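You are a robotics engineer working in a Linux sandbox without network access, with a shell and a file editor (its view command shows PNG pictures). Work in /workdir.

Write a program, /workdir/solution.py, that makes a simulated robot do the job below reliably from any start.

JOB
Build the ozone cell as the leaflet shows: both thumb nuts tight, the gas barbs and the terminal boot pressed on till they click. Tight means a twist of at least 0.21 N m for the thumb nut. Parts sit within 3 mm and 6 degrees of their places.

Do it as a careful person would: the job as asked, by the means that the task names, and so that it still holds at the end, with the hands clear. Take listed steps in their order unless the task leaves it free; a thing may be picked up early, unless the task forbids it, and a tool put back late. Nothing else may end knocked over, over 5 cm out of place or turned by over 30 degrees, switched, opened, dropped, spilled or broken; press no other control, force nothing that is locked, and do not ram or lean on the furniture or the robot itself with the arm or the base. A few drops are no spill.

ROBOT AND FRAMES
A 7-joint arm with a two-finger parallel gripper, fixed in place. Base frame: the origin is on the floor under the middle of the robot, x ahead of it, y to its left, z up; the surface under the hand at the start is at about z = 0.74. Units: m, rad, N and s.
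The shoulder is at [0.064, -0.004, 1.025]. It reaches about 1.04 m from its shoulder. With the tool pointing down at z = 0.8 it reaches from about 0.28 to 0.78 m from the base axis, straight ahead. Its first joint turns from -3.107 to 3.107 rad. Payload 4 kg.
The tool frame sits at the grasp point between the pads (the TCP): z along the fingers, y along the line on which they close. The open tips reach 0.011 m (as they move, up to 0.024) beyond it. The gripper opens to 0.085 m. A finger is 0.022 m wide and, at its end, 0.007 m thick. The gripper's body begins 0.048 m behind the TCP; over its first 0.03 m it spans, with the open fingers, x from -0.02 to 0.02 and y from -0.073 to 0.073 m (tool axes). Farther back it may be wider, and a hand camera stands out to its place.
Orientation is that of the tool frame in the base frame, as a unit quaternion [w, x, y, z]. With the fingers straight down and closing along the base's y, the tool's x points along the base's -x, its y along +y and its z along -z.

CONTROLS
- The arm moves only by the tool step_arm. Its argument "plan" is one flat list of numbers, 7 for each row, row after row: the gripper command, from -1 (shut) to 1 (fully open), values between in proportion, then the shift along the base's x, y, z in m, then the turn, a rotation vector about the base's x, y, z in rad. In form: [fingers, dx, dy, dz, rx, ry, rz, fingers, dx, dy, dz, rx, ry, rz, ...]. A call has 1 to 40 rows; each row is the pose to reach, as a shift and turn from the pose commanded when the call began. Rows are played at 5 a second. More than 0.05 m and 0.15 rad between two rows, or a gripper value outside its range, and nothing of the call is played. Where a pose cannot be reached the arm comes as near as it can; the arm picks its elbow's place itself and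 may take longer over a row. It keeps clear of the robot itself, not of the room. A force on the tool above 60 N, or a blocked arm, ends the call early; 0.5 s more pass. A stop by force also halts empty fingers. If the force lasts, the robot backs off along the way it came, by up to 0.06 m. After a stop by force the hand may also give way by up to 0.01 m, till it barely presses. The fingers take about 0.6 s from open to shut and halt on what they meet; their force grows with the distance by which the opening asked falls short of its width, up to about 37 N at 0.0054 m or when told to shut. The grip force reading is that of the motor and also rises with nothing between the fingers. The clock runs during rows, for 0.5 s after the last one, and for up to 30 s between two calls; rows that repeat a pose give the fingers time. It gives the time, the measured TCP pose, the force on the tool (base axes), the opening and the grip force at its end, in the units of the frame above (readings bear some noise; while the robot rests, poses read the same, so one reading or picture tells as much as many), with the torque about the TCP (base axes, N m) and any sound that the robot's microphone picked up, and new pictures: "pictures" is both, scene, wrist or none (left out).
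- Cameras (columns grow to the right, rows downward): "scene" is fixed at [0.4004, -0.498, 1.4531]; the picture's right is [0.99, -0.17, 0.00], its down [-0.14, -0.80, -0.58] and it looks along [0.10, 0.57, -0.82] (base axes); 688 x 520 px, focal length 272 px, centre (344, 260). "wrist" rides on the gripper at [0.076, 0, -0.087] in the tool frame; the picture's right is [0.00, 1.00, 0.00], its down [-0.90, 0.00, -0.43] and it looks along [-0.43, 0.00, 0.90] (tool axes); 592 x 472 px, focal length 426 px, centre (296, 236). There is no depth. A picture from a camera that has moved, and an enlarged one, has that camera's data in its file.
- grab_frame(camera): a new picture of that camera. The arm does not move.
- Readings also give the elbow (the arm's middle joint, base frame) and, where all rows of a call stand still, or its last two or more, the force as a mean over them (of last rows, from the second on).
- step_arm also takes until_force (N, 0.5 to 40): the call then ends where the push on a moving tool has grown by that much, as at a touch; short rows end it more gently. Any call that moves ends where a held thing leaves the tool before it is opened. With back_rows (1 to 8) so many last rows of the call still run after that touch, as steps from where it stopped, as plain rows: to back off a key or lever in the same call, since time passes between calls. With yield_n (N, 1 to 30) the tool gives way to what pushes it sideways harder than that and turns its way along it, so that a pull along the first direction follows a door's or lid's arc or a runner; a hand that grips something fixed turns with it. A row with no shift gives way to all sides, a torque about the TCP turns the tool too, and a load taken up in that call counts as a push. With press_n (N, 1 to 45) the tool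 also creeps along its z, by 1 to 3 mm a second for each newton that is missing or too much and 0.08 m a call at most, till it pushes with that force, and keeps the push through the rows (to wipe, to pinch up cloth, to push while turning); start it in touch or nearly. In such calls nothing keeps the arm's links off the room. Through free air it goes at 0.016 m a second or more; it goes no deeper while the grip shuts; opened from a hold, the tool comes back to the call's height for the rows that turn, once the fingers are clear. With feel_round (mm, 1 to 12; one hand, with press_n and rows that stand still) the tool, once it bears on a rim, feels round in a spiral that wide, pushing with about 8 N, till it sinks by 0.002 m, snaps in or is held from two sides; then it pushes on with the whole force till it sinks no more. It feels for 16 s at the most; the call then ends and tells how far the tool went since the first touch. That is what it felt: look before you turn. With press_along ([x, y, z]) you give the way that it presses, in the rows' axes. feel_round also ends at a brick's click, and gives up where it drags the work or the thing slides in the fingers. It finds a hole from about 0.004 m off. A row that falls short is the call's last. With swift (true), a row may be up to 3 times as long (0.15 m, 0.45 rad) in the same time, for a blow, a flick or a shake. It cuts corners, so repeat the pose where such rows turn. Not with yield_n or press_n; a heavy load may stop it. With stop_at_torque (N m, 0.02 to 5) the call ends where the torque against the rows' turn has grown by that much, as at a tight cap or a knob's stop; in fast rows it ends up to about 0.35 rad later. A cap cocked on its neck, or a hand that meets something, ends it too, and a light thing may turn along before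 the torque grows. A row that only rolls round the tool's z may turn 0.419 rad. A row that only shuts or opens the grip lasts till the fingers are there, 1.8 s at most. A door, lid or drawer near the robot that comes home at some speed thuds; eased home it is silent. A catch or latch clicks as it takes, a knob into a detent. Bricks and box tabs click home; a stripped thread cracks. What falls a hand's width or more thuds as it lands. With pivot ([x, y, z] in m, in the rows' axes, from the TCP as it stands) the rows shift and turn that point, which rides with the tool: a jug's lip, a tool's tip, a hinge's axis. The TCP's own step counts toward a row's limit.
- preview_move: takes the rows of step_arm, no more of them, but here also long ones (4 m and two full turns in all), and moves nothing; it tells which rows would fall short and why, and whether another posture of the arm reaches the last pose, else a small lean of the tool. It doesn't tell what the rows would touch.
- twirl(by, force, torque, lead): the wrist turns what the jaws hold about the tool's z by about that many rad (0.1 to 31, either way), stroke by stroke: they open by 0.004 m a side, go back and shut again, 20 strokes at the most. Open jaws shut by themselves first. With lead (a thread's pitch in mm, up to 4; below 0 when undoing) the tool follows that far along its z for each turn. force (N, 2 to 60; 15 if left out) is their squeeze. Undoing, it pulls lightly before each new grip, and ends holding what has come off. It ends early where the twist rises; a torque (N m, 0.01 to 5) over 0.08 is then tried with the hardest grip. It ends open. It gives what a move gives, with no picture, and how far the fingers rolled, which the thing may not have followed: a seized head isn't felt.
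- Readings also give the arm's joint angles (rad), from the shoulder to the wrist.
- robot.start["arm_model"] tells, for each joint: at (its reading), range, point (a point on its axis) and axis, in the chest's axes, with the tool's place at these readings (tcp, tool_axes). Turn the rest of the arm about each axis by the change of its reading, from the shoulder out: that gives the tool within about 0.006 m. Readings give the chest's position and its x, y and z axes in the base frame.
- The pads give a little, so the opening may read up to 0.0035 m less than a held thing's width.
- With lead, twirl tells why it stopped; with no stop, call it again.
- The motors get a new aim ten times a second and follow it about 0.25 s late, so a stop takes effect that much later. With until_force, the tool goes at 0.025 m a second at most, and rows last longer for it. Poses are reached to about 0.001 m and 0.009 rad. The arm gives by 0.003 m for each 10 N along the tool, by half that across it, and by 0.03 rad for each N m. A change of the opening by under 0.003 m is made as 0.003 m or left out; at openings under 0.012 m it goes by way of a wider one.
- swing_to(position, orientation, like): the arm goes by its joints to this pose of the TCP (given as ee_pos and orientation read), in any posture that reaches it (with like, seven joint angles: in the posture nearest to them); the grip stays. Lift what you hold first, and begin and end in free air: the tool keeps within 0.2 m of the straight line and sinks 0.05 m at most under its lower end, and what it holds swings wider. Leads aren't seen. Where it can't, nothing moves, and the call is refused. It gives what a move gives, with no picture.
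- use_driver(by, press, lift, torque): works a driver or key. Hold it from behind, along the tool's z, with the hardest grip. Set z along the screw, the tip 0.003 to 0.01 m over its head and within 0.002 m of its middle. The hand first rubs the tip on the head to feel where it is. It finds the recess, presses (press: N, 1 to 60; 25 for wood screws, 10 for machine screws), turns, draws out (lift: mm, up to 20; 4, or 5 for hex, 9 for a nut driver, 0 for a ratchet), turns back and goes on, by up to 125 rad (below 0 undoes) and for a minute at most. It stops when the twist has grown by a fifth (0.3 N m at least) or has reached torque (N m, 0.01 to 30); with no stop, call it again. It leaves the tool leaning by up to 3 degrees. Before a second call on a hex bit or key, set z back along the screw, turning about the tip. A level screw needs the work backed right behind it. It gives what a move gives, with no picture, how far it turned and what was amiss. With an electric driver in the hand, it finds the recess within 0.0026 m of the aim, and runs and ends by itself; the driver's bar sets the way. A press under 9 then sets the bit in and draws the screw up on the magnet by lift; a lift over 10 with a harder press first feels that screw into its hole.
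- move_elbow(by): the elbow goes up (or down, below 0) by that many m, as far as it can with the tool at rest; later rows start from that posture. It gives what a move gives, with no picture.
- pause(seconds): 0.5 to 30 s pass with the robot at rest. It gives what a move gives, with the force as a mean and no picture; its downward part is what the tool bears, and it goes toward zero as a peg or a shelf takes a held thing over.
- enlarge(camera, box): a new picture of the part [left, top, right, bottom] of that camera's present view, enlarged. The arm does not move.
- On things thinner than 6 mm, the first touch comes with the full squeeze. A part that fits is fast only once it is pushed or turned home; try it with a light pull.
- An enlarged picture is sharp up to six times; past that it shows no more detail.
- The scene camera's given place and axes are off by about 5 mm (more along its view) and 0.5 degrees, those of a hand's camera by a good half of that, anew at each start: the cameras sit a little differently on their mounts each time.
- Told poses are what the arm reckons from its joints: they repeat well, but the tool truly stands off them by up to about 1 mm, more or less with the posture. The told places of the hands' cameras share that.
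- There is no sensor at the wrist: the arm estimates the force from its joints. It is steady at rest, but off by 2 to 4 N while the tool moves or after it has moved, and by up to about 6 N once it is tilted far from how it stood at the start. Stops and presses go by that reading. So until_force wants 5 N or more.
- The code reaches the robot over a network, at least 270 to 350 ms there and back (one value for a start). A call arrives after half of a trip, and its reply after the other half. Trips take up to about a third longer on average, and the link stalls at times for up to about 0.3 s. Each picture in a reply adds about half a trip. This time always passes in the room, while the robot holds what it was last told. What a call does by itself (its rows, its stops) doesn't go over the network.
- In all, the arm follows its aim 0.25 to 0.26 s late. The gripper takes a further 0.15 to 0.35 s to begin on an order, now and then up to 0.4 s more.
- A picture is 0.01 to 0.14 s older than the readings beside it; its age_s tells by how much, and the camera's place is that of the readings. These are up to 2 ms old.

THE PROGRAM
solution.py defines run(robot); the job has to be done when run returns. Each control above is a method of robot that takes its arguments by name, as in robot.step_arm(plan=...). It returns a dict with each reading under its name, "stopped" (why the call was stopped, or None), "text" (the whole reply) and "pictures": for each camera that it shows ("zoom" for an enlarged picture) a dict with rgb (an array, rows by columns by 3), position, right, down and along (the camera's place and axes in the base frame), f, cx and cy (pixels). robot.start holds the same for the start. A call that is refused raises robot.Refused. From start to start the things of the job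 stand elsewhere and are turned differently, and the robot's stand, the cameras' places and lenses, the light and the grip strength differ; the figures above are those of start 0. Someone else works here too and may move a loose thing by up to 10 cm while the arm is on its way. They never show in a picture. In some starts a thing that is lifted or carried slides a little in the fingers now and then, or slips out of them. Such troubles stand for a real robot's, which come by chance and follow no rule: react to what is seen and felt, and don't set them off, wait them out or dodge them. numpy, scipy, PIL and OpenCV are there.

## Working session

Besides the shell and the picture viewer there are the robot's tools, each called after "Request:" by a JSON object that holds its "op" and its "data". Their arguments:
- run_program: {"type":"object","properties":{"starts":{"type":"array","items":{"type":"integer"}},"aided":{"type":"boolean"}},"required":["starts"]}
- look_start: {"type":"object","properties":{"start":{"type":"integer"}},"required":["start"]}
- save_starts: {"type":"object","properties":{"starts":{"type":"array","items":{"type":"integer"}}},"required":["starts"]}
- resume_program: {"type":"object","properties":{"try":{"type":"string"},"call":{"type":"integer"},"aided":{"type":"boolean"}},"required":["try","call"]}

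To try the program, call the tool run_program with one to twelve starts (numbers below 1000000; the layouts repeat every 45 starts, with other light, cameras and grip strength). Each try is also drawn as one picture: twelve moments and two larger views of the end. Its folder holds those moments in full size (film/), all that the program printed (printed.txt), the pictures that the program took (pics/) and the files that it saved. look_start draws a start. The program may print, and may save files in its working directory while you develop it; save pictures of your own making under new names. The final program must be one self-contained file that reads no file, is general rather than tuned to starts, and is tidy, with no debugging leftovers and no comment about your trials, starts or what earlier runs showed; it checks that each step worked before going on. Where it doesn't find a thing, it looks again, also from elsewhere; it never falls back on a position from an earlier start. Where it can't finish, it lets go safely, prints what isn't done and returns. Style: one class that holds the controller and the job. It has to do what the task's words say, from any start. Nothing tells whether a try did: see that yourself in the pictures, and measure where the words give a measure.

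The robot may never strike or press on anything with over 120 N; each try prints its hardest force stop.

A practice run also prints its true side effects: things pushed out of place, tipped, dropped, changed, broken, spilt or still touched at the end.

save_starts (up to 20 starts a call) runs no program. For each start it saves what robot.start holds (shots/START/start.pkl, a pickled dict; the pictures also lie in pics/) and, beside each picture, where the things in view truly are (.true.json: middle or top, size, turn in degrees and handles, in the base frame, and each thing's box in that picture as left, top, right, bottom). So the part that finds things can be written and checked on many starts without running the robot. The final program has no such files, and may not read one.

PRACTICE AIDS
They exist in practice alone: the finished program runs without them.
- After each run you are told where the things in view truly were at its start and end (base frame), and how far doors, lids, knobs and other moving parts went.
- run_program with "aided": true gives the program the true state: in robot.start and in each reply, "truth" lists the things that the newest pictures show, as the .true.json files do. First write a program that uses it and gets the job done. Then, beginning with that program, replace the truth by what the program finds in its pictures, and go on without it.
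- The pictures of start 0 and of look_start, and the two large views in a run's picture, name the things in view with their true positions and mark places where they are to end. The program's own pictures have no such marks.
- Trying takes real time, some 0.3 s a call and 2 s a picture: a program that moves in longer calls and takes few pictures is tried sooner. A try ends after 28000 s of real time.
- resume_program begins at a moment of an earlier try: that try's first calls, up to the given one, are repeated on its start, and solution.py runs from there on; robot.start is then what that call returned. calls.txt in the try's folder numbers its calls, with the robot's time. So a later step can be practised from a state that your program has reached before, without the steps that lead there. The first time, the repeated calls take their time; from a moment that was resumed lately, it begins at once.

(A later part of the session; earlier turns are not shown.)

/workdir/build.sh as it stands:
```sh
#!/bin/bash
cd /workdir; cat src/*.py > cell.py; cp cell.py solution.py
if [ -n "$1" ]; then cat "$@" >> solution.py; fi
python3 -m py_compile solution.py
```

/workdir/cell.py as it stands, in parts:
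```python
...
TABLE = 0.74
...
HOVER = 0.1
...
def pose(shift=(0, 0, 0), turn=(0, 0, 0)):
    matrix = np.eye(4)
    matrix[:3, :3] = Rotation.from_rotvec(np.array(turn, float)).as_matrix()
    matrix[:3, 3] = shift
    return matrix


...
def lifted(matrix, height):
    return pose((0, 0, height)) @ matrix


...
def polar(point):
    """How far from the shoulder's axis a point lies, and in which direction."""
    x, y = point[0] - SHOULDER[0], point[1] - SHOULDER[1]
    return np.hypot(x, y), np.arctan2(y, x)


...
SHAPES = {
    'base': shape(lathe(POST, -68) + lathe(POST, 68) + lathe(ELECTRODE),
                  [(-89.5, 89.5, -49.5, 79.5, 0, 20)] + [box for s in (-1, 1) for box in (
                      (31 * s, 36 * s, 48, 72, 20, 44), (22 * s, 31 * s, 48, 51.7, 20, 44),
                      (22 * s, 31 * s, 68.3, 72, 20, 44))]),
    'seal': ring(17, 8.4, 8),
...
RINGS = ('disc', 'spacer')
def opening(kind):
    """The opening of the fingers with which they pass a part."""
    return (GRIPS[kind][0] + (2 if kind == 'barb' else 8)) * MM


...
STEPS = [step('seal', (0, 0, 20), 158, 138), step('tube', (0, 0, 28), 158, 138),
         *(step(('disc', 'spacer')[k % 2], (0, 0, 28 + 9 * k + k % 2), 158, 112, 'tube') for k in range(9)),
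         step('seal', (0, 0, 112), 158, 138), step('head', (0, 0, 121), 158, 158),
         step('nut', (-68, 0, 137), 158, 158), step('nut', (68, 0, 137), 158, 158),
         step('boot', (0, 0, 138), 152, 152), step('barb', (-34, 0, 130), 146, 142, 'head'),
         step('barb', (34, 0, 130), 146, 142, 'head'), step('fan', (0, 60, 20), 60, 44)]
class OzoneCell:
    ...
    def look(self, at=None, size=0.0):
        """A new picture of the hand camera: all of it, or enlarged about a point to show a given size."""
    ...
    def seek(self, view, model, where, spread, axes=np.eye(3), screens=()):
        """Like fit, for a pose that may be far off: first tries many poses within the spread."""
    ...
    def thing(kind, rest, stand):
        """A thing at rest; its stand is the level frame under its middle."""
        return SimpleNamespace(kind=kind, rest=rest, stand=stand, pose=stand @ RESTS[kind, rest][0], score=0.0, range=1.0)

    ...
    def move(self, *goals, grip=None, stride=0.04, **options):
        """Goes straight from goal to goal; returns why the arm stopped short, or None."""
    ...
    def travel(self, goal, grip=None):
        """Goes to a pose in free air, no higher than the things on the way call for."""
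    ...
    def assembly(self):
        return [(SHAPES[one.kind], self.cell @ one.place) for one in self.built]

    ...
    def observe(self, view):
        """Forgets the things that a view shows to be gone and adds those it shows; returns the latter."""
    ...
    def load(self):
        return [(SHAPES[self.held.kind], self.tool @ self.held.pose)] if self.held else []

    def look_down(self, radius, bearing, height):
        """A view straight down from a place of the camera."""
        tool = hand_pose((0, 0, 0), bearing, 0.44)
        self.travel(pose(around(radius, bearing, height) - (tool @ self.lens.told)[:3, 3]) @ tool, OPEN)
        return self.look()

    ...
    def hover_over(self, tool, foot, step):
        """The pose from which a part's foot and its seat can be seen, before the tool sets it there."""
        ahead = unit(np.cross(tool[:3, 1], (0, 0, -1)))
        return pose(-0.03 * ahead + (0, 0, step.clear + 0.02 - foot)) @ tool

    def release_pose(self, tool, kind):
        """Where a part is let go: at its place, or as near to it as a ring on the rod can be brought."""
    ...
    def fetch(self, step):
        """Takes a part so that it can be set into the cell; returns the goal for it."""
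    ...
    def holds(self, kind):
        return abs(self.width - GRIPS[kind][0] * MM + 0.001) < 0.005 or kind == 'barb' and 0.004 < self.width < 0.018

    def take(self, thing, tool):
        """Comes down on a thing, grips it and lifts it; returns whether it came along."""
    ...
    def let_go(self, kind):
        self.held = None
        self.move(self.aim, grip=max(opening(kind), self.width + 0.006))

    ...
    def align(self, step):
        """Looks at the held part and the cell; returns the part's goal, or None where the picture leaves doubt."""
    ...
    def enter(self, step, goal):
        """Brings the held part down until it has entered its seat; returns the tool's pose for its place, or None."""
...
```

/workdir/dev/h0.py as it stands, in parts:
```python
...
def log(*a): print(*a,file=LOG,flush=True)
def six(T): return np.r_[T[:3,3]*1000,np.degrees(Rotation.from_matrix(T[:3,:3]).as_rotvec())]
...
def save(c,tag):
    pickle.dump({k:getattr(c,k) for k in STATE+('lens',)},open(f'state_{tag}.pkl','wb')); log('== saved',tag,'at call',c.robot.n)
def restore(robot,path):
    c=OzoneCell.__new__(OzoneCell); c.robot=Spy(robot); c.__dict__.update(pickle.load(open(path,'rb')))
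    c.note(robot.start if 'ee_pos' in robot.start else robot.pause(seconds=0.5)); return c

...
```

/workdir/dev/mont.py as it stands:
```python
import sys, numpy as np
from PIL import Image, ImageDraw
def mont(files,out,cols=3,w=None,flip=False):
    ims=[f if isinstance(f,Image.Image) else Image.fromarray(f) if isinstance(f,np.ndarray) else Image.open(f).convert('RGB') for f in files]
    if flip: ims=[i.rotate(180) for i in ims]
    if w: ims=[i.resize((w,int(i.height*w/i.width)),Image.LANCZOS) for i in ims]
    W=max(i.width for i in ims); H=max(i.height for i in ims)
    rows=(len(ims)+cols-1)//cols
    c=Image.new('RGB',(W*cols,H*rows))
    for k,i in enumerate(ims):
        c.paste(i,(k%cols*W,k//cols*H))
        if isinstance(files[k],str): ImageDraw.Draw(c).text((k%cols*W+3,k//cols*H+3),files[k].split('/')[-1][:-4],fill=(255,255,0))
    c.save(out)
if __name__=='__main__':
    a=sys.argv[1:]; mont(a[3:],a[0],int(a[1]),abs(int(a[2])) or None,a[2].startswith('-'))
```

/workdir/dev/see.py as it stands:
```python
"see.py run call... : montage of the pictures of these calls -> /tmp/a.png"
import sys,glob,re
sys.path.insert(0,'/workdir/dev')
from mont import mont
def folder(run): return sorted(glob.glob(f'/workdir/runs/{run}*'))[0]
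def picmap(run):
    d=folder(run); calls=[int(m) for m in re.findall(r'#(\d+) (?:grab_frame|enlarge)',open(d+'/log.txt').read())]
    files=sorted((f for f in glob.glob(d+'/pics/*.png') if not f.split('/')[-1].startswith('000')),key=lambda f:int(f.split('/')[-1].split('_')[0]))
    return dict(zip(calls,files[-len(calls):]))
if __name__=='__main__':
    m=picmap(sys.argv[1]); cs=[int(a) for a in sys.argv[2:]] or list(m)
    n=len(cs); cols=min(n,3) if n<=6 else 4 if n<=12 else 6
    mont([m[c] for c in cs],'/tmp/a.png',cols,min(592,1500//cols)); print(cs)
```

```bash
cd /workdir; sed -n 1,36p runs/016_start2/log.txt | cut -c1-220; ls shots/2 shots/2/pics; python3 - <<'E'
import json,glob,pickle
for f in glob.glob('/workdir/shots/2/pics/*.true.json'):
    d=json.load(open(f))
    print(f)
    for t in (d if isinstance(d,list) else d.get('things',d)):
        print(t)
E
```

```text
   #1 grab_frame
observe  -> (seal/u[372. 103.]s1.75) 0.1s
plan (spacer/u[467. 197.]s1.74 spacer) -> plan(0.27 direct=True lean=0) 0.1s
   #2 step_arm 1r  t 294.8 [ 424.4 -114.9  942.5] F [ 2.  0. -1.] w 0.046 0.1  {'heard': 'thud'} 
   #3 swing_to   t 297.9 [467.2 197.  864.8] F [ 0. -1.  0.] w 0.046 0.0   
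   #4 grab_frame
observe  -> (spacer/u[468. 196.]s1.76 seal/u[371. 103.]s1.74) 0.1s
confirm (spacer/u[467. 197.]s1.74) -> spacer/u[468. 196.]s1.76 0.2s
plan (spacer/u[468. 196.]s1.76 spacer) -> plan(0.26 direct=True lean=0) 0.1s
   #5 step_arm 5r  t 300.5 [467.9 196.5 773.9] F [ 1. -2.  0.] w 0.046 0.0   
   #6 step_arm 1r {'until_force': 8} t 301.8 [467.9 196.7 764.7] F [-0. -1.  3.] w 0.046 0.1   
   #7 step_arm 1r  t 303.8 [467.8 196.6 764.7] F [-0. -1.  3.] w 0.0368 31.9   
   #8 step_arm 5r  t 305.8 [467.6 196.5 865.3] F [ 1.  0. -2.] w 0.0368 31.5   
take (spacer/u[468. 196.]s1.76 T[467.9 196.4 764.5]) -> True 0.0s
   #9 swing_to   t 308.9 [ 423.9 -114.7  942.2] F [3. 2. 1.] w 0.0368 31.8   
== saved hover7 at call 9
   #10 grab_frame
      fit ['spacer'] d [ 0.09  0.11  0.37 -0.24 -0.71  0.  ] 0.31
      fit ['spacer'] d [-0.78  0.54 -0.57  0.45  1.59 -0.  ] 0.69
      fit ['base'] d [ 0.03 -0.02  0.02 -0.   -0.   -0.02] 0.69
      fit ['tube'] d [ 0.55 -0.06  0.    0.03  0.07  0.  ] 0.83
align (spacer) -> T[ 453.2 -124.5  814.3] 0.3s
   #11 step_arm 6r  t 311.8 [ 452.5 -125.4  879.3] F [ 1. -1.  0.] w 0.0368 31.7   
   #12 step_arm 1r {'until_force': 5} t 313.1 [ 453.  -125.5  868.5] F [ 0. -1.  1.] w 0.0368 31.9   
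foot 105.2
release height 0.020000000000000018
   #13 step_arm 1r {'until_force': 10} t 314.3 [ 453.  -125.5  857.3] F [ 0. -1.  2.] w 0.0368 32.0   
foot 94.0
   #14 step_arm 1r  t 315.8 [ 453.1 -125.5  857.7] F [ 1. -1.  2.] w 0.046 0.1   
   #15 step_arm 3r  t 317.3 [ 453.  -125.6  943.7] F [ 2. -1. -2.] w 0.046 0.0   
   #16 grab_frame
== saved done7 at call 16
plan (disc/u[522. 325.]s1.78 disc) -> plan(0.12 direct=True lean=0) 0.1s
   #17 step_arm 1r  t 319.4 [ 453.1 -125.6  943.3] F [ 2. -2. -1.] w 0.064 0.2   
   #18 swing_to   t 323.0 [522.5 325.1 861.7] F [-0. -1.  1.] w 0.064 0.0   
   #19 grab_frame
shots/2:
pics
start.pkl

shots/2/pics:
000_scene.json
000_scene.png
000_scene.true.json
000_wrist.json
000_wrist.png
000_wrist.true.json
/workdir/shots/2/pics/000_wrist.true.json
{'name': 'cell base', 'centre': [0.453, -0.141, 0.819], 'size': [0.18, 0.13, 0.158], 'yaw': 178.0, 'tilt': 0, 'foot_top_z': [0.74, 0.898], 'box': [0, 99, 61, 303]}
{'name': 'tube seal', 'centre': [0.371, 0.101, 0.744], 'size': [0.034, 0.034, 0.008], 'yaw': -75.0, 'tilt': 0, 'foot_top_z': [0.74, 0.748], 'box': [218, 86, 262, 131]}
{'name': 'tube seal', 'centre': [0.331, -0.004, 0.744], 'size': [0.034, 0.034, 0.008], 'yaw': 104.0, 'tilt': 0, 'foot_top_z': [0.74, 0.748], 'box': [72, 27, 123, 77]}
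{'name': 'ceramic tube', 'centre': [0.307, -0.135, 0.782], 'size': [0.024, 0.024, 0.084], 'yaw': 131.0, 'tilt': 0, 'foot_top_z': [0.74, 0.824]}
{'name': 'cooling disc', 'centre': [0.535, -0.018, 0.745], 'size': [0.056, 0.056, 0.01], 'yaw': 23.0, 'tilt': 0, 'foot_top_z': [0.74, 0.75], 'box': [91, 258, 155, 314]}
{'name': 'cell spacer', 'centre': [0.468, 0.195, 0.744], 'size': [0.038, 0.038, 0.008], 'yaw': 151.0, 'tilt': 0, 'foot_top_z': [0.74, 0.748], 'box': [330, 201, 374, 243]}
{'name': 'cooling disc', 'centre': [0.523, 0.324, 0.745], 'size': [0.056, 0.056, 0.01], 'yaw': -162.0, 'tilt': 0, 'foot_top_z': [0.74, 0.75], 'box': [453, 248, 518, 305]}
{'name': 'cell spacer', 'centre': [0.446, 0.292, 0.744], 'size': [0.038, 0.038, 0.008], 'yaw': -148.0, 'tilt': 0, 'foot_top_z': [0.74, 0.748], 'box': [441, 177, 489, 221]}
{'name': 'cooling disc', 'centre': [0.593, 0.192, 0.745], 'size': [0.056, 0.056, 0.01], 'yaw': 142.0, 'tilt': 0, 'foot_top_z': [0.74, 0.75], 'box': [313, 310, 369, 361]}
{'name': 'cell spacer', 'centre': [0.619, 0.078, 0.744], 'size': [0.038, 0.038, 0.008], 'yaw': 162.0, 'tilt': 0, 'foot_top_z': [0.74, 0.748], 'box': [211, 338, 248, 371]}
{'name': 'cooling disc', 'centre': [0.303, 0.236, 0.745], 'size': [0.056, 0.056, 0.01], 'yaw': 140.0, 'tilt': 0, 'foot_top_z': [0.74, 0.75], 'box': [383, 0, 465, 56]}
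{'name': 'cell spacer', 'centre': [0.625, -0.076, 0.744], 'size': [0.038, 0.038, 0.008], 'yaw': 108.0, 'tilt': 0, 'foot_top_z': [0.74, 0.748], 'box': [61, 342, 92, 373]}
{'name': 'cooling disc', 'centre': [0.423, 0.029, 0.745], 'size': [0.056, 0.056, 0.01], 'yaw': 66.0, 'tilt': 0, 'foot_top_z': [0.74, 0.75], 'box': [121, 137, 192, 205]}
{'name': 'cell head', 'centre': [0.501, -0.314, 0.75], 'size': [0.172, 0.044, 0.021], 'yaw': -101.0, 'tilt': 0, 'foot_top_z': [0.74, 0.761]}
{'name': 'cell fan', 'centre': [0.45, -0.518, 0.77], 'size': [0.06, 0.06, 0.015], 'yaw': -120.0, 'tilt': 90, 'foot_top_z': [0.74, 0.8]}
{'name': 'thumb nut', 'centre': [0.321, -0.405, 0.747], 'size': [0.03, 0.03, 0.014], 'yaw': 82.0, 'tilt': 0, 'foot_top_z': [0.74, 0.754]}
/workdir/shots/2/pics/000_scene.true.json
{'name': 'cell base', 'centre': [0.453, -0.141, 0.819], 'size': [0.18, 0.13, 0.158], 'yaw': 178.0, 'tilt': 0, 'foot_top_z': [0.74, 0.898], 'box': [346, 229, 410, 294]}
{'name': 'tube seal', 'centre': [0.371, 0.101, 0.744], 'size': [0.034, 0.034, 0.008], 'yaw': -75.0, 'tilt': 0, 'foot_top_z': [0.74, 0.748], 'box': [322, 235, 331, 243]}
{'name': 'tube seal', 'centre': [0.331, -0.004, 0.744], 'size': [0.034, 0.034, 0.008], 'yaw': 104.0, 'tilt': 0, 'foot_top_z': [0.74, 0.748], 'box': [324, 255, 334, 263]}
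{'name': 'ceramic tube', 'centre': [0.307, -0.135, 0.782], 'size': [0.024, 0.024, 0.084], 'yaw': 131.0, 'tilt': 0, 'foot_top_z': [0.74, 0.824], 'box': [336, 268, 343, 290]}
{'name': 'cooling disc', 'centre': [0.535, -0.018, 0.745], 'size': [0.056, 0.056, 0.01], 'yaw': 23.0, 'tilt': 0, 'foot_top_z': [0.74, 0.75], 'box': [370, 237, 385, 249]}
{'name': 'cell spacer', 'centre': [0.468, 0.195, 0.744], 'size': [0.038, 0.038, 0.008], 'yaw': 151.0, 'tilt': 0, 'foot_top_z': [0.74, 0.748], 'box': [333, 216, 342, 222]}
{'name': 'cooling disc', 'centre': [0.523, 0.324, 0.745], 'size': [0.056, 0.056, 0.01], 'yaw': -162.0, 'tilt': 0, 'foot_top_z': [0.74, 0.75], 'box': [329, 196, 341, 205]}
{'name': 'cell spacer', 'centre': [0.446, 0.292, 0.744], 'size': [0.038, 0.038, 0.008], 'yaw': -148.0, 'tilt': 0, 'foot_top_z': [0.74, 0.748], 'box': [319, 206, 327, 212]}
{'name': 'cooling disc', 'centre': [0.593, 0.192, 0.745], 'size': [0.056, 0.056, 0.01], 'yaw': 142.0, 'tilt': 0, 'foot_top_z': [0.74, 0.75], 'box': [356, 206, 369, 216]}
{'name': 'cell spacer', 'centre': [0.619, 0.078, 0.744], 'size': [0.038, 0.038, 0.008], 'yaw': 162.0, 'tilt': 0, 'foot_top_z': [0.74, 0.748], 'box': [377, 220, 386, 227]}
{'name': 'cooling disc', 'centre': [0.303, 0.236, 0.745], 'size': [0.056, 0.056, 0.01], 'yaw': 140.0, 'tilt': 0, 'foot_top_z': [0.74, 0.75], 'box': [291, 220, 305, 230]}
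{'name': 'cell spacer', 'centre': [0.625, -0.076, 0.744], 'size': [0.038, 0.038, 0.008], 'yaw': 108.0, 'tilt': 0, 'foot_top_z': [0.74, 0.748], 'box': [401, 241, 411, 249]}
{'name': 'cooling disc', 'centre': [0.423, 0.029, 0.745], 'size': [0.056, 0.056, 0.01], 'yaw': 66.0, 'tilt': 0, 'foot_top_z': [0.74, 0.75], 'box': [339, 240, 354, 251]}
{'name': 'cell head', 'centre': [0.501, -0.314, 0.75], 'size': [0.172, 0.044, 0.021], 'yaw': -101.0, 'tilt': 0, 'foot_top_z': [0.74, 0.761], 'box': [402, 279, 442, 328]}
{'name': 'cell fan', 'centre': [0.45, -0.518, 0.77], 'size': [0.06, 0.06, 0.015], 'yaw': -120.0, 'tilt': 90, 'foot_top_z': [0.74, 0.8], 'box': [449, 346, 468, 379]}
{'name': 'thumb nut', 'centre': [0.321, -0.405, 0.747], 'size': [0.03, 0.03, 0.014], 'yaw': 82.0, 'tilt': 0, 'foot_top_z': [0.74, 0.754], 'box': [385, 346, 396, 358]}
```

View /workdir/runs/016_start2/film.png

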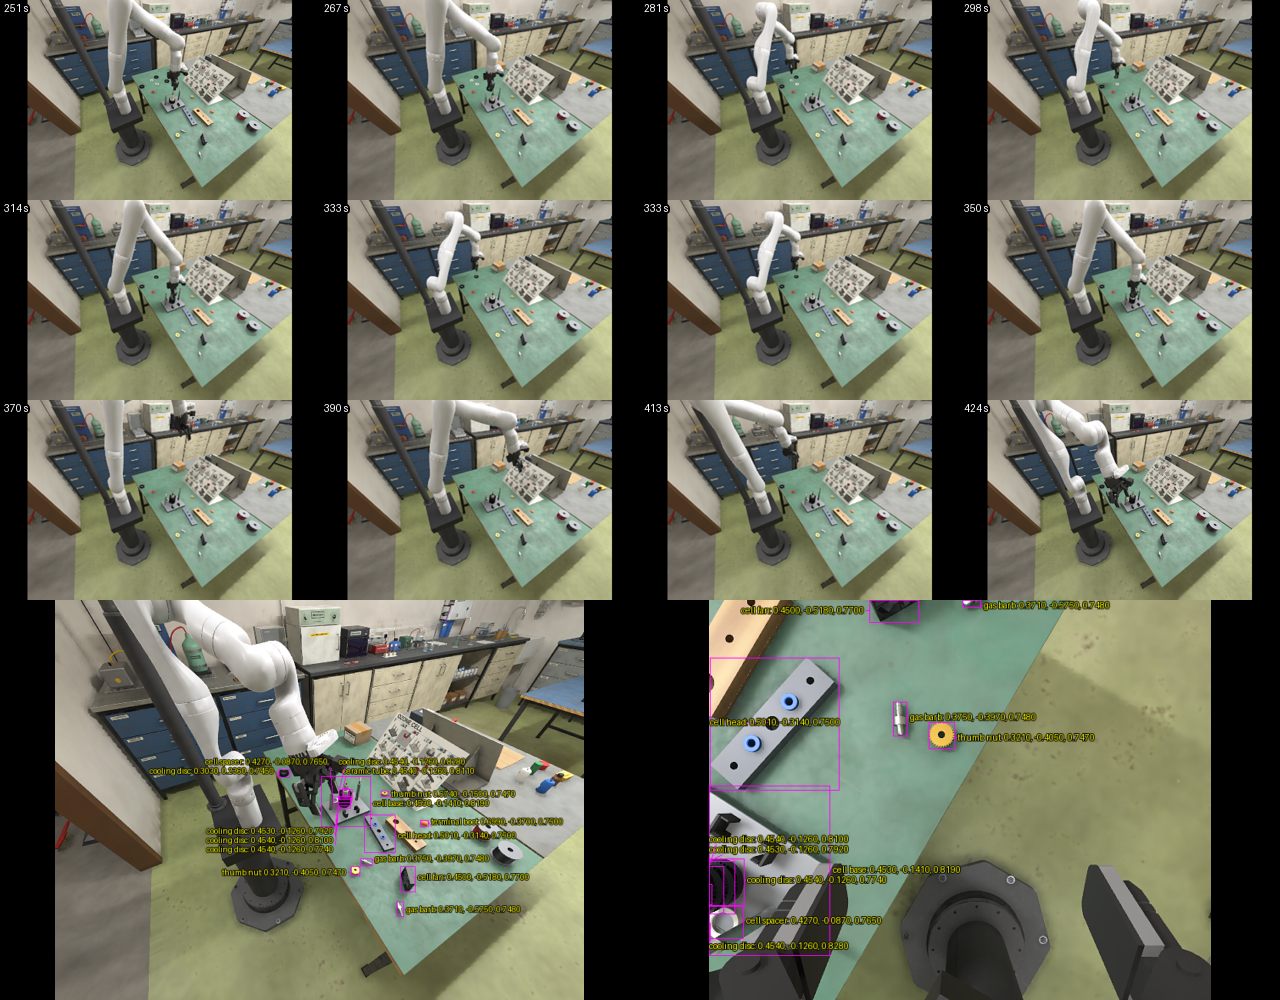

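```bash
cd /workdir; cat > dev/t1.py <<'E'

def foot(c): return round(((c.tool@c.held.pose)[2,3]-TABLE)*1000,1)
def run(robot):
    c=restore(robot,'/workdir/runs/016_start2/state_done8.pkl')
    th=c.thing('spacer','upright',pose((0.427,-0.087,0.76)))
    v=c.look_down(*polar(th.stand[:3,3]),1.15)
    T,s=c.seek(v,SHAPES['spacer'],th.pose,(0.003,0.003,0.0003,0,0,0),screens=c.assembly()); log(six(T),s)
    th=c.thing('spacer','upright',T); c.things.append(th)
    plan=c.plan(th,STEPS[9]); c.travel(lifted(plan.tool,HOVER),opening('spacer')); c.look()
    c.take(th,plan.tool)
    for k,step in list(enumerate(STEPS))[9:14]:
        while True:
            goal=c.fetch(step) if not c.held else plan.goal
            c.travel(c.hover_over(goal@np.linalg.inv(c.held.pose),goal[2,3],step)); save(c,f'hover{k}')
            if c.holds(step.kind): break
            c.held=None; c.observe(c.look())
        goal=c.align(step)
        if step.kind=='nut': save(c,'nut'); return
        tool=c.enter(step,goal); log('foot',foot(c))
        if tool is None: c.look(); return
        rel=c.release_pose(tool,step.kind); log('release height',rel[2,3]-tool[2,3])
        if step.kind=='seal': c.move(c.aim,grip=0)
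        st=c.move(lifted(rel,-0.009 if step.kind=='seal' else -0.003 if step.kind not in RINGS else 0),until_force=30 if step.kind=='seal' else 10); log('foot',foot(c))
        c.let_go(step.kind); c.built.append(SimpleNamespace(kind=step.kind,place=np.linalg.inv(c.cell)@goal,meant=np.linalg.inv(c.cell)@goal))
        c.move(lifted(tool,0.18-goal[2,3]+TABLE)); c.look(); save(c,f'done{k}')
E
./build.sh dev/h0.py dev/t1.py
```

```text
(no output)
```

Request:
{"op": "resume_program", "data": {"try": "016_start2", "call": 199}}

```text
start 2: the program ran to its end; ended at 497 s after 79 calls; force stops 1, the hardest at 73 N; side effects: cell nut1 is still touched; picture: runs/017_start2/film.png
truly, at the start (base frame, m): cell base middle [0.453, -0.141, 0.819], turned 178.0 degrees; tube seal middle [0.371, 0.101, 0.744], turned -75.0 degrees; tube seal middle [0.331, -0.004, 0.744], turned 104.0 degrees; ceramic tube middle [0.307, -0.135, 0.782], turned 131.0 degrees; cooling disc middle [0.535, -0.018, 0.745], turned 23.0 degrees; cell spacer middle [0.468, 0.195, 0.744], turned 151.0 degrees; cooling disc middle [0.523, 0.324, 0.745], turned -162.0 degrees; cell spacer middle [0.446, 0.292, 0.744], turned -148.0 degrees; cooling disc middle [0.593, 0.192, 0.745], turned 142.0 degrees; cell spacer middle [0.619, 0.078, 0.744], turned 162.0 degrees; cooling disc middle [0.303, 0.236, 0.745], turned 140.0 degrees; cell spacer middle [0.625, -0.076, 0.744], turned 108.0 degrees; cooling disc middle [0.423, 0.029, 0.745], turned 66.0 degrees; cell head middle [0.501, -0.314, 0.75], turned -101.0 degrees; cell fan middle [0.45, -0.518, 0.77], turned -120.0 degrees; thumb nut middle [0.321, -0.405, 0.747], turned 82.0 degrees
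truly, at the end (base frame, m): cell base middle [0.453, -0.14, 0.819], turned 178.0 degrees; ceramic tube middle [0.453, -0.126, 0.811], turned 144.0 degrees; cooling disc middle [0.453, -0.126, 0.792], turned 25.0 degrees; cooling disc middle [0.53, 0.344, 0.745], turned -161.0 degrees; cooling disc middle [0.453, -0.126, 0.81], turned 144.0 degrees; cooling disc middle [0.454, -0.126, 0.835], turned -179.0 degrees; cooling disc middle [0.453, -0.126, 0.774], turned 56.0 degrees; cell head middle [0.454, -0.126, 0.895], turned -2.0 degrees; cell fan middle [0.45, -0.518, 0.77], turned -120.0 degrees; thumb nut middle [0.321, -0.405, 0.747], turned 82.0 degrees; gas barb middle [0.375, -0.397, 0.748], turned -56.0 degrees; thumb nut middle [0.492, -0.119, 0.925], turned 103.0 degrees; gas barb middle [0.371, -0.575, 0.748], turned -110.0 degrees; terminal boot middle [0.699, -0.37, 0.75], turned 126.0 degrees; drilled block middle [0.59, -0.37, 0.752], turned -90.0 degrees; leaflet middle [0.839, -0.102, 0.873], turned -95.0 degrees
```

```bash
cd /workdir; cut -c1-200 runs/017_start2/log.txt; python3 dev/see.py 017
```

```text
   #1 step_arm 1r  t 357.7 [ 454.  -127.1 1001.5] F [ 1. -0. -1.] w 0.0852 0.1  {'stops so far': '1, the hardest at 73 N'} 
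   #2 swing_to   t 360.1 [ 395.8  -78.4 1038.2] F [ 3. -1.  0.] w 0.0852 0.0  {'stops so far': '1, the hardest at 73 N'} 
   #3 grab_frame
[426.88 -84.51 759.98   0.     0.     0.  ] 0.9590517260294665
plan (spacer/u[427. -85.]s0.00 spacer) -> plan(3.06 direct=True lean=40) 0.4s
   #4 step_arm 1r  t 362.6 [ 396.   -78.4 1038.2] F [ 3. -1.  0.] w 0.0464 0.0  {'stops so far': '1, the hardest at 73 N'} 
   #5 swing_to   t 366.4 [543.8  28.2 994.6] F [2. 2. 3.] w 0.0464 0.0  {'stops so far': '1, the hardest at 73 N'} 
   #6 swing_to   t 370.5 [422.1 -77.1 886.6] F [ 4. -1.  1.] w 0.0464 0.1  {'stops so far': '1, the hardest at 73 N'} 
   #7 grab_frame
   #8 step_arm 5r  t 373.1 [422.7 -77.5 795.9] F [ 2. -0.  2.] w 0.0464 0.1  {'stops so far': '1, the hardest at 73 N'} 
   #9 step_arm 1r {'until_force': 8} t 374.4 [422.8 -77.5 786. ] F [ 3. -2.  2.] w 0.0464 0.0  {'stops so far': '1, the hardest at 73 N'} 
   #10 step_arm 1r  t 376.3 [422.7 -77.5 786.2] F [ 3. -2.  2.] w 0.0372 31.6  {'stops so far': '1, the hardest at 73 N'} 
   #11 step_arm 5r  t 378.2 [422.3 -77.2 885.9] F [ 1. -1.  1.] w 0.0372 32.0  {'stops so far': '1, the hardest at 73 N'} 
take (spacer/u[427. -85.]s0.00 T[422.9 -77.5 786.2]) -> True 0.0s
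   #12 step_arm 2r  t 379.7 [422.6 -77.5 944.7] F [ 1. -0.  0.] w 0.0372 32.1  {'stops so far': '1, the hardest at 73 N'} 
   #13 swing_to   t 381.8 [454.6 -86.8 943.8] F [ 0. -1.  2.] w 0.0372 31.1  {'stops so far': '1, the hardest at 73 N'} 
== saved hover9 at call 13
   #14 grab_frame
      fit ['spacer'] d [-0.22 -0.87 -1.97  0.38 -0.04 -0.  ] 0.59
      fit ['spacer'] d [-0.12  0.05  0.53 -1.36  0.08  0.  ] 0.74
      fit ['base'] d [ 0.49 -0.44  0.05 -0.   -0.02  0.09] 0.71
      fit ['tube'] d [0. 0. 0. 0. 0. 0.] 0.0
align (spacer) -> T[ 453.8 -125.4  832.4] 0.2s
   #15 step_arm 6r  t 384.6 [ 454.7 -116.2  881.7] F [ 2. -1.  1.] w 0.0372 31.6  {'stops so far': '1, the hardest at 73 N'} 
   #16 step_arm 1r {'until_force': 5} t 385.9 [ 454.3 -116.   870.4] F [ 2. -1.  3.] w 0.0372 31.3  {'stops so far': '1, the hardest at 73 N'} 
foot 104.6
release height 0.0
   #17 step_arm 1r {'until_force': 10} t 387.3 [ 454.4 -116.2  857.7] F [ 2. -1.  2.] w 0.0372 32.1  {'stops so far': '1, the hardest at 73 N'} 
foot 91.9
   #18 step_arm 1r  t 388.8 [ 454.5 -116.3  858. ] F [ 2. -1.  2.] w 0.046 0.2  {'stops so far': '1, the hardest at 73 N'} 
   #19 step_arm 3r  t 390.4 [ 454.3 -115.8  946.7] F [ 1. -1. -0.] w 0.046 0.0  {'stops so far': '1, the hardest at 73 N'} 
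   #20 grab_frame
== saved done9 at call 20
plan (disc/u[303. 240.]s1.63 disc) -> plan(0.37 direct=True lean=0) 0.1s
   #21 step_arm 1r  t 392.4 [ 454.3 -116.   946. ] F [ 1. -1. -0.] w 0.064 0.1  {'stops so far': '1, the hardest at 73 N'} 
   #22 swing_to   t 397.6 [609.2 239.4 968.3] F [ 3. -1.  0.] w 0.064 0.0  {'stops so far': '1, the hardest at 73 N'} 
   #23 swing_to   t 402.3 [303.1 240.  862. ] F [ 1.  0. -0.] w 0.064 0.1  {'stops so far': '1, the hardest at 73 N'} 
   #24 grab_frame
observe  -> (disc/u[303. 237.]s1.78) 0.1s
confirm (disc/u[303. 240.]s1.63) -> disc/u[303. 237.]s1.78 0.1s
plan (disc/u[303. 237.]s1.78 disc) -> plan(0.25 direct=True lean=0) 0.1s
   #25 step_arm 5r  t 404.8 [302.  237.4 771.8] F [2. 0. 1.] w 0.064 0.1  {'stops so far': '1, the hardest at 73 N'} 
   #26 step_arm 1r {'until_force': 8} t 406.1 [302.5 237.4 761.9] F [ 1. -0.  2.] w 0.064 0.1  {'stops so far': '1, the hardest at 73 N'} 
   #27 step_arm 1r  t 408.1 [302.5 237.2 761.7] F [1. 0. 1.] w 0.0552 31.8  {'stops so far': '1, the hardest at 73 N'} 
   #28 step_arm 5r  t 409.9 [302.  237.  861.9] F [-0. -1. -0.] w 0.0552 31.8  {'stops so far': '1, the hardest at 73 N'} 
take (disc/u[303. 237.]s1.78 T[302.7 237.3 761.5]) -> True 0.0s
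   #29 swing_to   t 416.2 [ 424.4 -115.5  940.2] F [ 2.  1. -1.] w 0.0552 31.7  {'stops so far': '1, the hardest at 73 N'} 
== saved hover10 at call 29
   #30 grab_frame
      fit ['disc'] d [ 1.17  0.12  1.63 -0.   -0.65  0.  ] 0.43
      fit ['disc'] d [ 0.41  0.05  0.5  -0.45 -1.31  0.01] 0.68
      fit ['base'] d [-0.68  0.63  0.01  0.    0.   -0.08] 0.68
      fit ['tube'] d [ 0.25  0.14 -0.01 -0.02  0.04  0.  ] 0.82
align (disc) -> T[ 453.4 -124.6  840.4] 0.3s
   #31 step_arm 6r  t 419.1 [ 454.  -126.   879.1] F [1. 0. 1.] w 0.0552 31.6  {'stops so far': '1, the hardest at 73 N'} 
   #32 step_arm 1r {'until_force': 5} t 420.4 [ 453.3 -125.7  868.7] F [1. 0. 0.] w 0.0552 31.7  {'stops so far': '1, the hardest at 73 N'} 
foot 105.1
release height 0.0
   #33 step_arm 1r {'until_force': 10} t 421.5 [ 453.8 -126.   863.9] F [1. 0. 1.] w 0.0552 31.7  {'stops so far': '1, the hardest at 73 N'} 
foot 100.3
   #34 step_arm 1r  t 422.9 [ 453.7 -126.   864.1] F [1. 0. 1.] w 0.064 0.1  {'stops so far': '1, the hardest at 73 N'} 
   #35 step_arm 2r  t 424.2 [ 454.4 -126.4  944.2] F [ 1. -1. -2.] w 0.064 0.1  {'stops so far': '1, the hardest at 73 N'} 
   #36 grab_frame
== saved done10 at call 36
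plan (seal/u[371. 103.]s1.74 seal) -> plan(0.17 direct=True lean=0) 0.1s
   #37 step_arm 1r  t 426.3 [ 454.  -126.1  943.7] F [ 1. -1. -2.] w 0.042 0.2  {'stops so far': '1, the hardest at 73 N'} 
   #38 swing_to   t 429.0 [370.4 103.4 864.3] F [ 1. -1. -0.] w 0.042 0.0  {'stops so far': '1, the hardest at 73 N'} 
   #39 grab_frame
observe  -> (seal/u[371. 103.]s1.81) 0.1s
confirm (seal/u[371. 103.]s1.74) -> seal/u[371. 103.]s1.81 0.1s
plan (seal/u[371. 103.]s1.81 seal) -> plan(0.16 direct=True lean=0) 0.1s
   #40 step_arm 5r  t 431.5 [370.6 102.8 774. ] F [ 1. -1.  1.] w 0.042 0.1  {'stops so far': '1, the hardest at 73 N'} 
   #41 step_arm 1r {'until_force': 8} t 432.8 [370.5 102.6 764.7] F [ 0. -0.  2.] w 0.042 0.2  {'stops so far': '1, the hardest at 73 N'} 
   #42 step_arm 1r  t 434.3 [370.5 102.6 764.9] F [ 0. -0.  2.] w 0.0324 5.9  {'stops so far': '1, the hardest at 73 N'} 
   #43 step_arm 5r  t 436.1 [370.2 102.6 864.6] F [ 1. -1. -2.] w 0.0324 5.8  {'stops so far': '1, the hardest at 73 N'} 
take (seal/u[371. 103.]s1.81 T[370.8 102.6 764.5]) -> True 0.0s
   #44 swing_to   t 438.9 [ 424.2 -115.5  942.7] F [ 1.  1. -2.] w 0.0324 5.9  {'stops so far': '1, the hardest at 73 N'} 
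== saved hover11 at call 44
   #45 grab_frame
      fit ['seal'] d [ 0.09  0.53  0.43  0.08  0.17 -0.01] 0.42
      fit ['seal'] d [-1.56  0.8  -2.11  0.47  1.69  0.  ] 0.79
      fit ['base'] d [ 0.06 -0.01 -0.12  0.   -0.   -0.02] 0.67
align (seal) -> T[ 452.9 -124.2  852.3] 0.2s
   #46 step_arm 4r  t 441.2 [ 453.1 -125.5  908.5] F [ 1. -1.  2.] w 0.0332 7.8  {'stops so far': '1, the hardest at 73 N'} 
   #47 step_arm 1r {'until_force': 5} t 442.9 [ 453.4 -125.6  900.6] F [ 0. -1.  2.] w 0.034 10.6 stopped in row 1: the force on the tool changed by as much as was asked; the commanded pose now lies o
foot 133.5
release height 0.0
   #48 step_arm 1r  t 444.4 [ 453.4 -125.6  900.6] F [ 1. -1.  2.] w 0.034 29.9  {'stops so far': '1, the hardest at 73 N'} 
   #49 step_arm 1r {'until_force': 30} t 446.4 [ 454.5 -125.4  892.9] F [ 2. -1. -3.] w 0.034 30.1 stopped in row 1: the force on the tool changed by as much as was asked; the commanded pose now lies 
foot 125.8
   #50 step_arm 1r  t 448.3 [ 454.5 -125.4  893. ] F [ 1. -1.  1.] w 0.0428 0.0  {'stops so far': '1, the hardest at 73 N'} 
   #51 step_arm 2r  t 449.7 [ 452.  -125.6  950.2] F [ 2. -2.  0.] w 0.0428 0.0  {'stops so far': '1, the hardest at 73 N'} 
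   #52 grab_frame
== saved done11 at call 52
plan (head/u[ 500. -313.]s1.71 head) -> plan(0.40 direct=True lean=0) 0.0s
   #53 step_arm 1r  t 451.7 [ 451.9 -125.5  949.7] F [ 2. -1.  0.] w 0.0516 0.0  {'stops so far': '1, the hardest at 73 N'} 
   #54 swing_to   t 456.1 [ 499.9 -312.5  865. ] F [0. 1. 0.] w 0.0516 0.1  {'stops so far': '1, the hardest at 73 N'} 
   #55 grab_frame
observe  -> (head/u[ 501. -313.]s1.61) 0.1s
confirm (head/u[ 500. -313.]s1.71) -> head/u[ 501. -313.]s1.61 0.1s
plan (head/u[ 501. -313.]s1.61 head) -> plan(0.18 direct=True lean=0) 0.0s
   #56 step_arm 4r  t 458.4 [ 500.8 -313.2  786.3] F [0. 0. 1.] w 0.0516 0.2  {'stops so far': '1, the hardest at 73 N'} 
   #57 step_arm 1r {'until_force': 8} t 460.1 [ 500.2 -313.   764.8] F [-1. -0.  1.] w 0.0516 0.2  {'stops so far': '1, the hardest at 73 N'} 
   #58 step_arm 1r  t 462.1 [ 500.4 -313.   765.3] F [-1. -1.  1.] w 0.044 31.8  {'stops so far': '1, the hardest at 73 N'} 
   #59 step_arm 5r  t 464.1 [ 501.  -313.1  865.4] F [ 0.  1. -3.] w 0.044 31.8  {'stops so far': '1, the hardest at 73 N'} 
take (head/u[ 501. -313.]s1.61 T[ 500.7 -313.   764.8]) -> True 0.0s
   #60 step_arm 2r  t 465.4 [ 500.9 -312.9  913.8] F [ 2. -0. -3.] w 0.044 31.2  {'stops so far': '1, the hardest at 73 N'} 
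   #61 swing_to   t 470.6 [ 423.1 -123.7  943.4] F [ 2. -0. -2.] w 0.044 31.3  {'stops so far': '1, the hardest at 73 N'} 
== saved hover12 at call 61
   #62 grab_frame
      fit ['head'] d [ 0.11  0.51  0.19 -0.06  0.03 -0.25] 0.42
      fit ['head'] d [-0.01  0.12  0.25 -0.02  0.37  0.01] 0.57
      fit ['base'] d [-0.16  0.11  0.04  0.    0.   -0.01] 0.71
align (head) -> T[ 452.7 -124.1  861.3] 0.3s
   #63 step_arm 3r  t 472.8 [ 453.  -125.2  927.3] F [1. 0. 0.] w 0.044 32.0  {'stops so far': '1, the hardest at 73 N'} 
   #64 step_arm 1r {'until_force': 5} t 474.1 [ 452.9 -125.4  916. ] F [ 1.  0. -1.] w 0.044 32.3  {'stops so far': '1, the hardest at 73 N'} 
foot 150.7
release height 0.0
   #65 step_arm 1r {'until_force': 10} t 475.7 [ 452.4 -125.   912.1] F [-0. -1. -2.] w 0.044 31.7 stopped in row 1: the force on the tool changed by as much as was asked; the commanded pose now lies 
foot 146.8
   #66 step_arm 1r  t 477.1 [ 453.1 -125.3  912.4] F [-0. -1. -1.] w 0.0528 0.0  {'stops so far': '1, the hardest at 73 N'} 
   #67 step_arm 1r  t 478.3 [ 453.4 -125.6  945.4] F [ 0. -1. -0.] w 0.0528 0.1  {'stops so far': '1, the hardest at 73 N'} 
   #68 grab_frame
== saved done12 at call 68
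plan (nut/u[ 673. -149.]s1.66 nut) -> plan(0.04 direct=True lean=0) 0.1s
   #69 step_arm 1r  t 480.4 [ 453.3 -125.6  945.1] F [ 1. -1. -0.] w 0.0376 0.2  {'stops so far': '1, the hardest at 73 N'} 
   #70 swing_to   t 483.6 [ 673.6 -148.7  915.3] F [-0. -0. -0.] w 0.0376 0.1  {'stops so far': '1, the hardest at 73 N'} 
   #71 step_arm 2r  t 484.9 [ 673.3 -148.3  870.2] F [1. 1. 0.] w 0.0376 0.0  {'stops so far': '1, the hardest at 73 N'} 
   #72 grab_frame
observe  -> (nut/u[ 674. -149.]s1.62) 0.1s
confirm (nut/u[ 673. -149.]s1.66) -> nut/u[ 674. -149.]s1.62 0.2s
plan (nut/u[ 674. -149.]s1.62 nut) -> plan(0.12 direct=True lean=0) 0.0s
   #73 step_arm 5r  t 487.4 [ 673.7 -148.8  781.7] F [ 0. -1.  1.] w 0.0376 0.1  {'stops so far': '1, the hardest at 73 N'} 
   #74 step_arm 1r {'until_force': 8} t 488.8 [ 673.8 -148.9  770.1] F [ 1. -0.  3.] w 0.0376 0.1  {'stops so far': '1, the hardest at 73 N'} 
   #75 step_arm 1r  t 490.2 [ 673.9 -148.9  770.4] F [ 1. -0.  2.] w 0.03 31.5  {'stops so far': '1, the hardest at 73 N'} 
   #76 step_arm 5r  t 492.1 [ 673.9 -149.   870. ] F [ 1.  1. -2.] w 0.03 31.7  {'stops so far': '1, the hardest at 73 N'} 
take (nut/u[ 674. -149.]s1.62 T[ 673.7 -148.8  770.2]) -> True 0.0s
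   #77 step_arm 2r  t 493.4 [ 673.3 -148.9  918.7] F [ 1. -1. -1.] w 0.03 32.3  {'stops so far': '1, the hardest at 73 N'} 
   #78 swing_to   t 496.4 [ 491.8 -118.5  948.7] F [ 3. -0. -1.] w 0.03 31.3  {'stops so far': '1, the hardest at 73 N'} 
== saved hover13 at call 78
   #79 grab_frame
      fit ['nut'] d [ 0.23  0.13  0.37 -0.45 -1.23  0.  ] 0.35
      fit ['nut'] d [-0.06  0.13 -0.2  -0.   -0.14 -0.  ] 0.52
      fit ['base'] d [-0.35  0.51  0.05  0.    0.   -0.  ] 0.62
align (nut) -> T[ 520.3 -126.8  877.4] 0.2s
== saved nut at call 79
[3, 7, 14, 20, 24, 30, 36, 39, 45, 52, 55, 62, 68, 72, 79]
```

View /tmp/a.png

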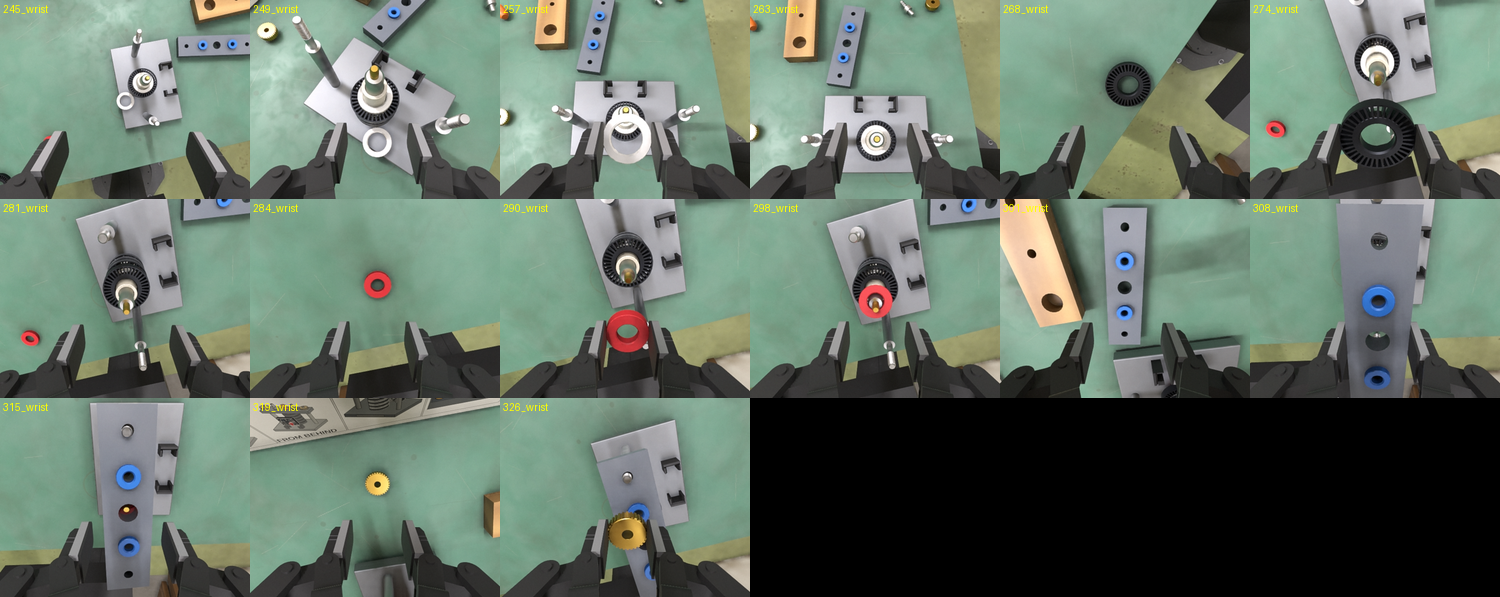

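```bash
cd /workdir; python3 - <<'E'
import cv2,numpy as np
ims=[]
for n,box in ((290,(210,230,390,410)),(298,(210,140,390,320)),(315,(210,180,390,360))):
    im=cv2.imread(f'runs/017_start2/pics/{n}_wrist.png')[box[1]:box[3],box[0]:box[2]]
    ims.append(cv2.resize(im,None,fx=2.8,fy=2.8,interpolation=cv2.INTER_CUBIC))
cv2.imwrite('/tmp/a.png',np.hstack(ims))
E
for r in 011 012 013 014; do echo == $r; grep -n -A14 "^align (seal" runs/${r}_start2/log.txt | cut -c1-170 | head -24; done; head -20 runs/014_start2/log.txt | cut -c1-170
```

```text
== 011
60:align (seal) -> T[ 452.7 -124.7  760.1] 0.3s
61-release height 0.06800000000000006
62-   #33 step_arm 3r  t 80.9 [ 457.3 -127.   927. ] F [ 0. -0.  1.] w 0.032 3.2  
63-   #34 step_arm 2r {'until_force': 7} t 83.2 [ 457.1 -126.3  901.4] F [-1.  0. -2.] w 0.0328 5.6 stopped in row 1: the force on the tool changed by as much as was aske
64-foot at 132.0850192200226
65-   #35 step_arm 3r {'press_n': 8, 'feel_round': 2.5, 'press_along': [0, 0, -1]} t 98.2 [ 455.7 -125.9  894.2] F [ 2. -0. -0.] w 0.0328 29.7 stopped in row 3: it sank a
66-clock: 98.2
67-ee_pos: [0.4557, -0.1259, 0.8942]
68-orientation: [-0.011, 0.986, -0.155, -0.061]
69-ft_force: [2.5, -0.3, -0.1]
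70-mean force: [0.91, -0.06, 7.9]
71-moment: [0.01, 0.3, -0.02]
72-gripper_width: 0.0328
73-grip_force: 29.7
74-joint angles: [-0.304, 0.506, 0.014, 1.719, -0.012, 1.04, 0.01]
== 012
19:align (seal) -> T[ 452.8 -124.3  760.2] 0.3s
20-release height 0.07199999999999995
21-   #11 step_arm 4r  t 87.6 [ 455.8 -126.7  906.5] F [1. 1. 0.] w 0.0324 6.7  
22-   #12 enlarge
23-   #13 step_arm 1r  t 89.2 [ 455.7 -126.6  906.9] F [1. 1. 0.] w 0.0328 8.6  
24-   #14 enlarge
25-== saved a at call 14
26-   #15 step_arm 1r {'until_force': 7} t 91.4 [ 456.5 -126.7  898.4] F [ 3. -0. -3.] w 0.0328 8.6 stopped in row 1: the force on the tool changed by as much as was aske
27-132.5
28-   #16 enlarge
29-   #17 step_arm 2r {'until_force': 7} t 93.3 [ 456.4 -126.7  898.2] F [ 2. -0. -1.] w 0.0328 8.4 stopped in row 1: the force on the tool changed by as much as was aske
30-132.3
31-   #18 enlarge
32-   #19 step_arm 1r  t 95.3 [ 455.5 -126.   898.3] F [ 1. -1.  0.] w 0.0424 0.1  
33-   #20 step_arm 2r  t 96.5 [ 455.3 -126.2  978.9] F [ 1. -0. -2.] w 0.0424 0.2  
== 013
== 014
25:align (seal) -> T[ 453.3 -125.1  760.1] 0.3s
26-   #16 step_arm 4r  t 94.0 [ 454.  -115.3  908. ] F [ 2. -1.  2.] w 0.0332 8.4  
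27-   #17 step_arm 1r {'until_force': 5} t 95.7 [ 453.8 -115.9  899.7] F [ 4. -1.  2.] w 0.034 10.8 stopped in row 1: the force on the tool changed by as much as was aske
28-foot 133.8
29-release height 0.0
30-   #18 step_arm 1r  t 97.1 [ 453.8 -115.9  899.7] F [ 3. -1.  2.] w 0.034 30.3  
31-   #19 step_arm 3r {'until_force': 35} t 102.6 [ 454.1 -116.1  788. ] F [-1. -1. 14.] w 0.034 30.4  
32-foot 22.0
33-   #20 step_arm 3r  t 104.1 [ 454.2 -116.   787.9] F [-1. -1. 14.] w 0.034 29.9  
34-   #21 grab_frame
35-   #22 step_arm 1r  t 106.5 [ 454.1 -116.   787.9] F [ 1. -1.  3.] w 0.042 0.0  
36-   #23 step_arm 5r  t 108.5 [ 453.9 -115.4  945.9] F [ 1. -1.  0.] w 0.042 0.1  
37-   #24 grab_frame
38-== saved done0 at call 24
39-plan (tube/u[ 306. -135.]s1.87 tube) -> plan(1.55 direct=True lean=10) 0.3s
plan (seal/u[332.  -1.]s1.80 seal) -> plan(3.04 direct=True lean=49) 0.7s
   #1 step_arm 1r  t 55.3 [ 450.5 -122.5  980.2] F [1. 0. 1.] w 0.042 0.1  
   #2 swing_to   t 60.3 [ 722.5   49.8 1040.9] F [4. 1. 0.] w 0.042 0.0  
   #3 swing_to   t 65.0 [334.1   9.3 949.8] F [ 1. -2.  2.] w 0.042 0.1  
   #4 step_arm 3r  t 66.5 [334.9   9.2 864.6] F [ 1. -0.  2.] w 0.042 0.1  
   #5 grab_frame
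observe  -> (seal/u[331.  -3.]s1.90 tube/u[ 306. -135.]s1.87) 0.1s
confirm (seal/u[332.  -1.]s1.80) -> seal/u[331.  -3.]s1.90 0.2s
plan (seal/u[331.  -3.]s1.90 seal) -> plan(2.67 direct=True lean=49) 0.6s
   #6 step_arm 5r  t 69.8 [333.7   8.2 775.2] F [ 1. -2.  2.] w 0.042 0.1  
   #7 step_arm 1r {'until_force': 8} t 71.1 [334.    7.4 764.6] F [ 2. -3.  2.] w 0.042 0.1  
   #8 step_arm 1r  t 72.4 [334.1   7.5 764.8] F [ 2. -3.  2.] w 0.0324 6.1  
   #9 step_arm 5r  t 74.4 [333.9   8.  865.1] F [ 1. -0. -0.] w 0.0324 6.6  
take (seal/u[331.  -3.]s1.90 T[334.2   7.8 765.1]) -> True 0.0s
   #10 step_arm 3r  t 76.3 [333.9   8.  973. ] F [ 2. -2.  1.] w 0.0324 5.7  
   #11 step_arm 21r  t 81.9 [646.2 282.5 971.8] F [ 2.  0. -1.] w 0.0324 6.3  
   #12 swing_to   t 86.6 [488.1 188.2 869.9] F [ 0.  3. -2.] w 0.0324 6.1  
   #13 swing_to   t 90.5 [454.3 -83.4 972.7] F [ 1. -2.  1.] w 0.0324 6.0  
   #14 step_arm 1r  t 91.6 [454.7 -83.5 942.2] F [2. 0. 2.] w 0.0324 6.7  
== saved hover0 at call 14
```

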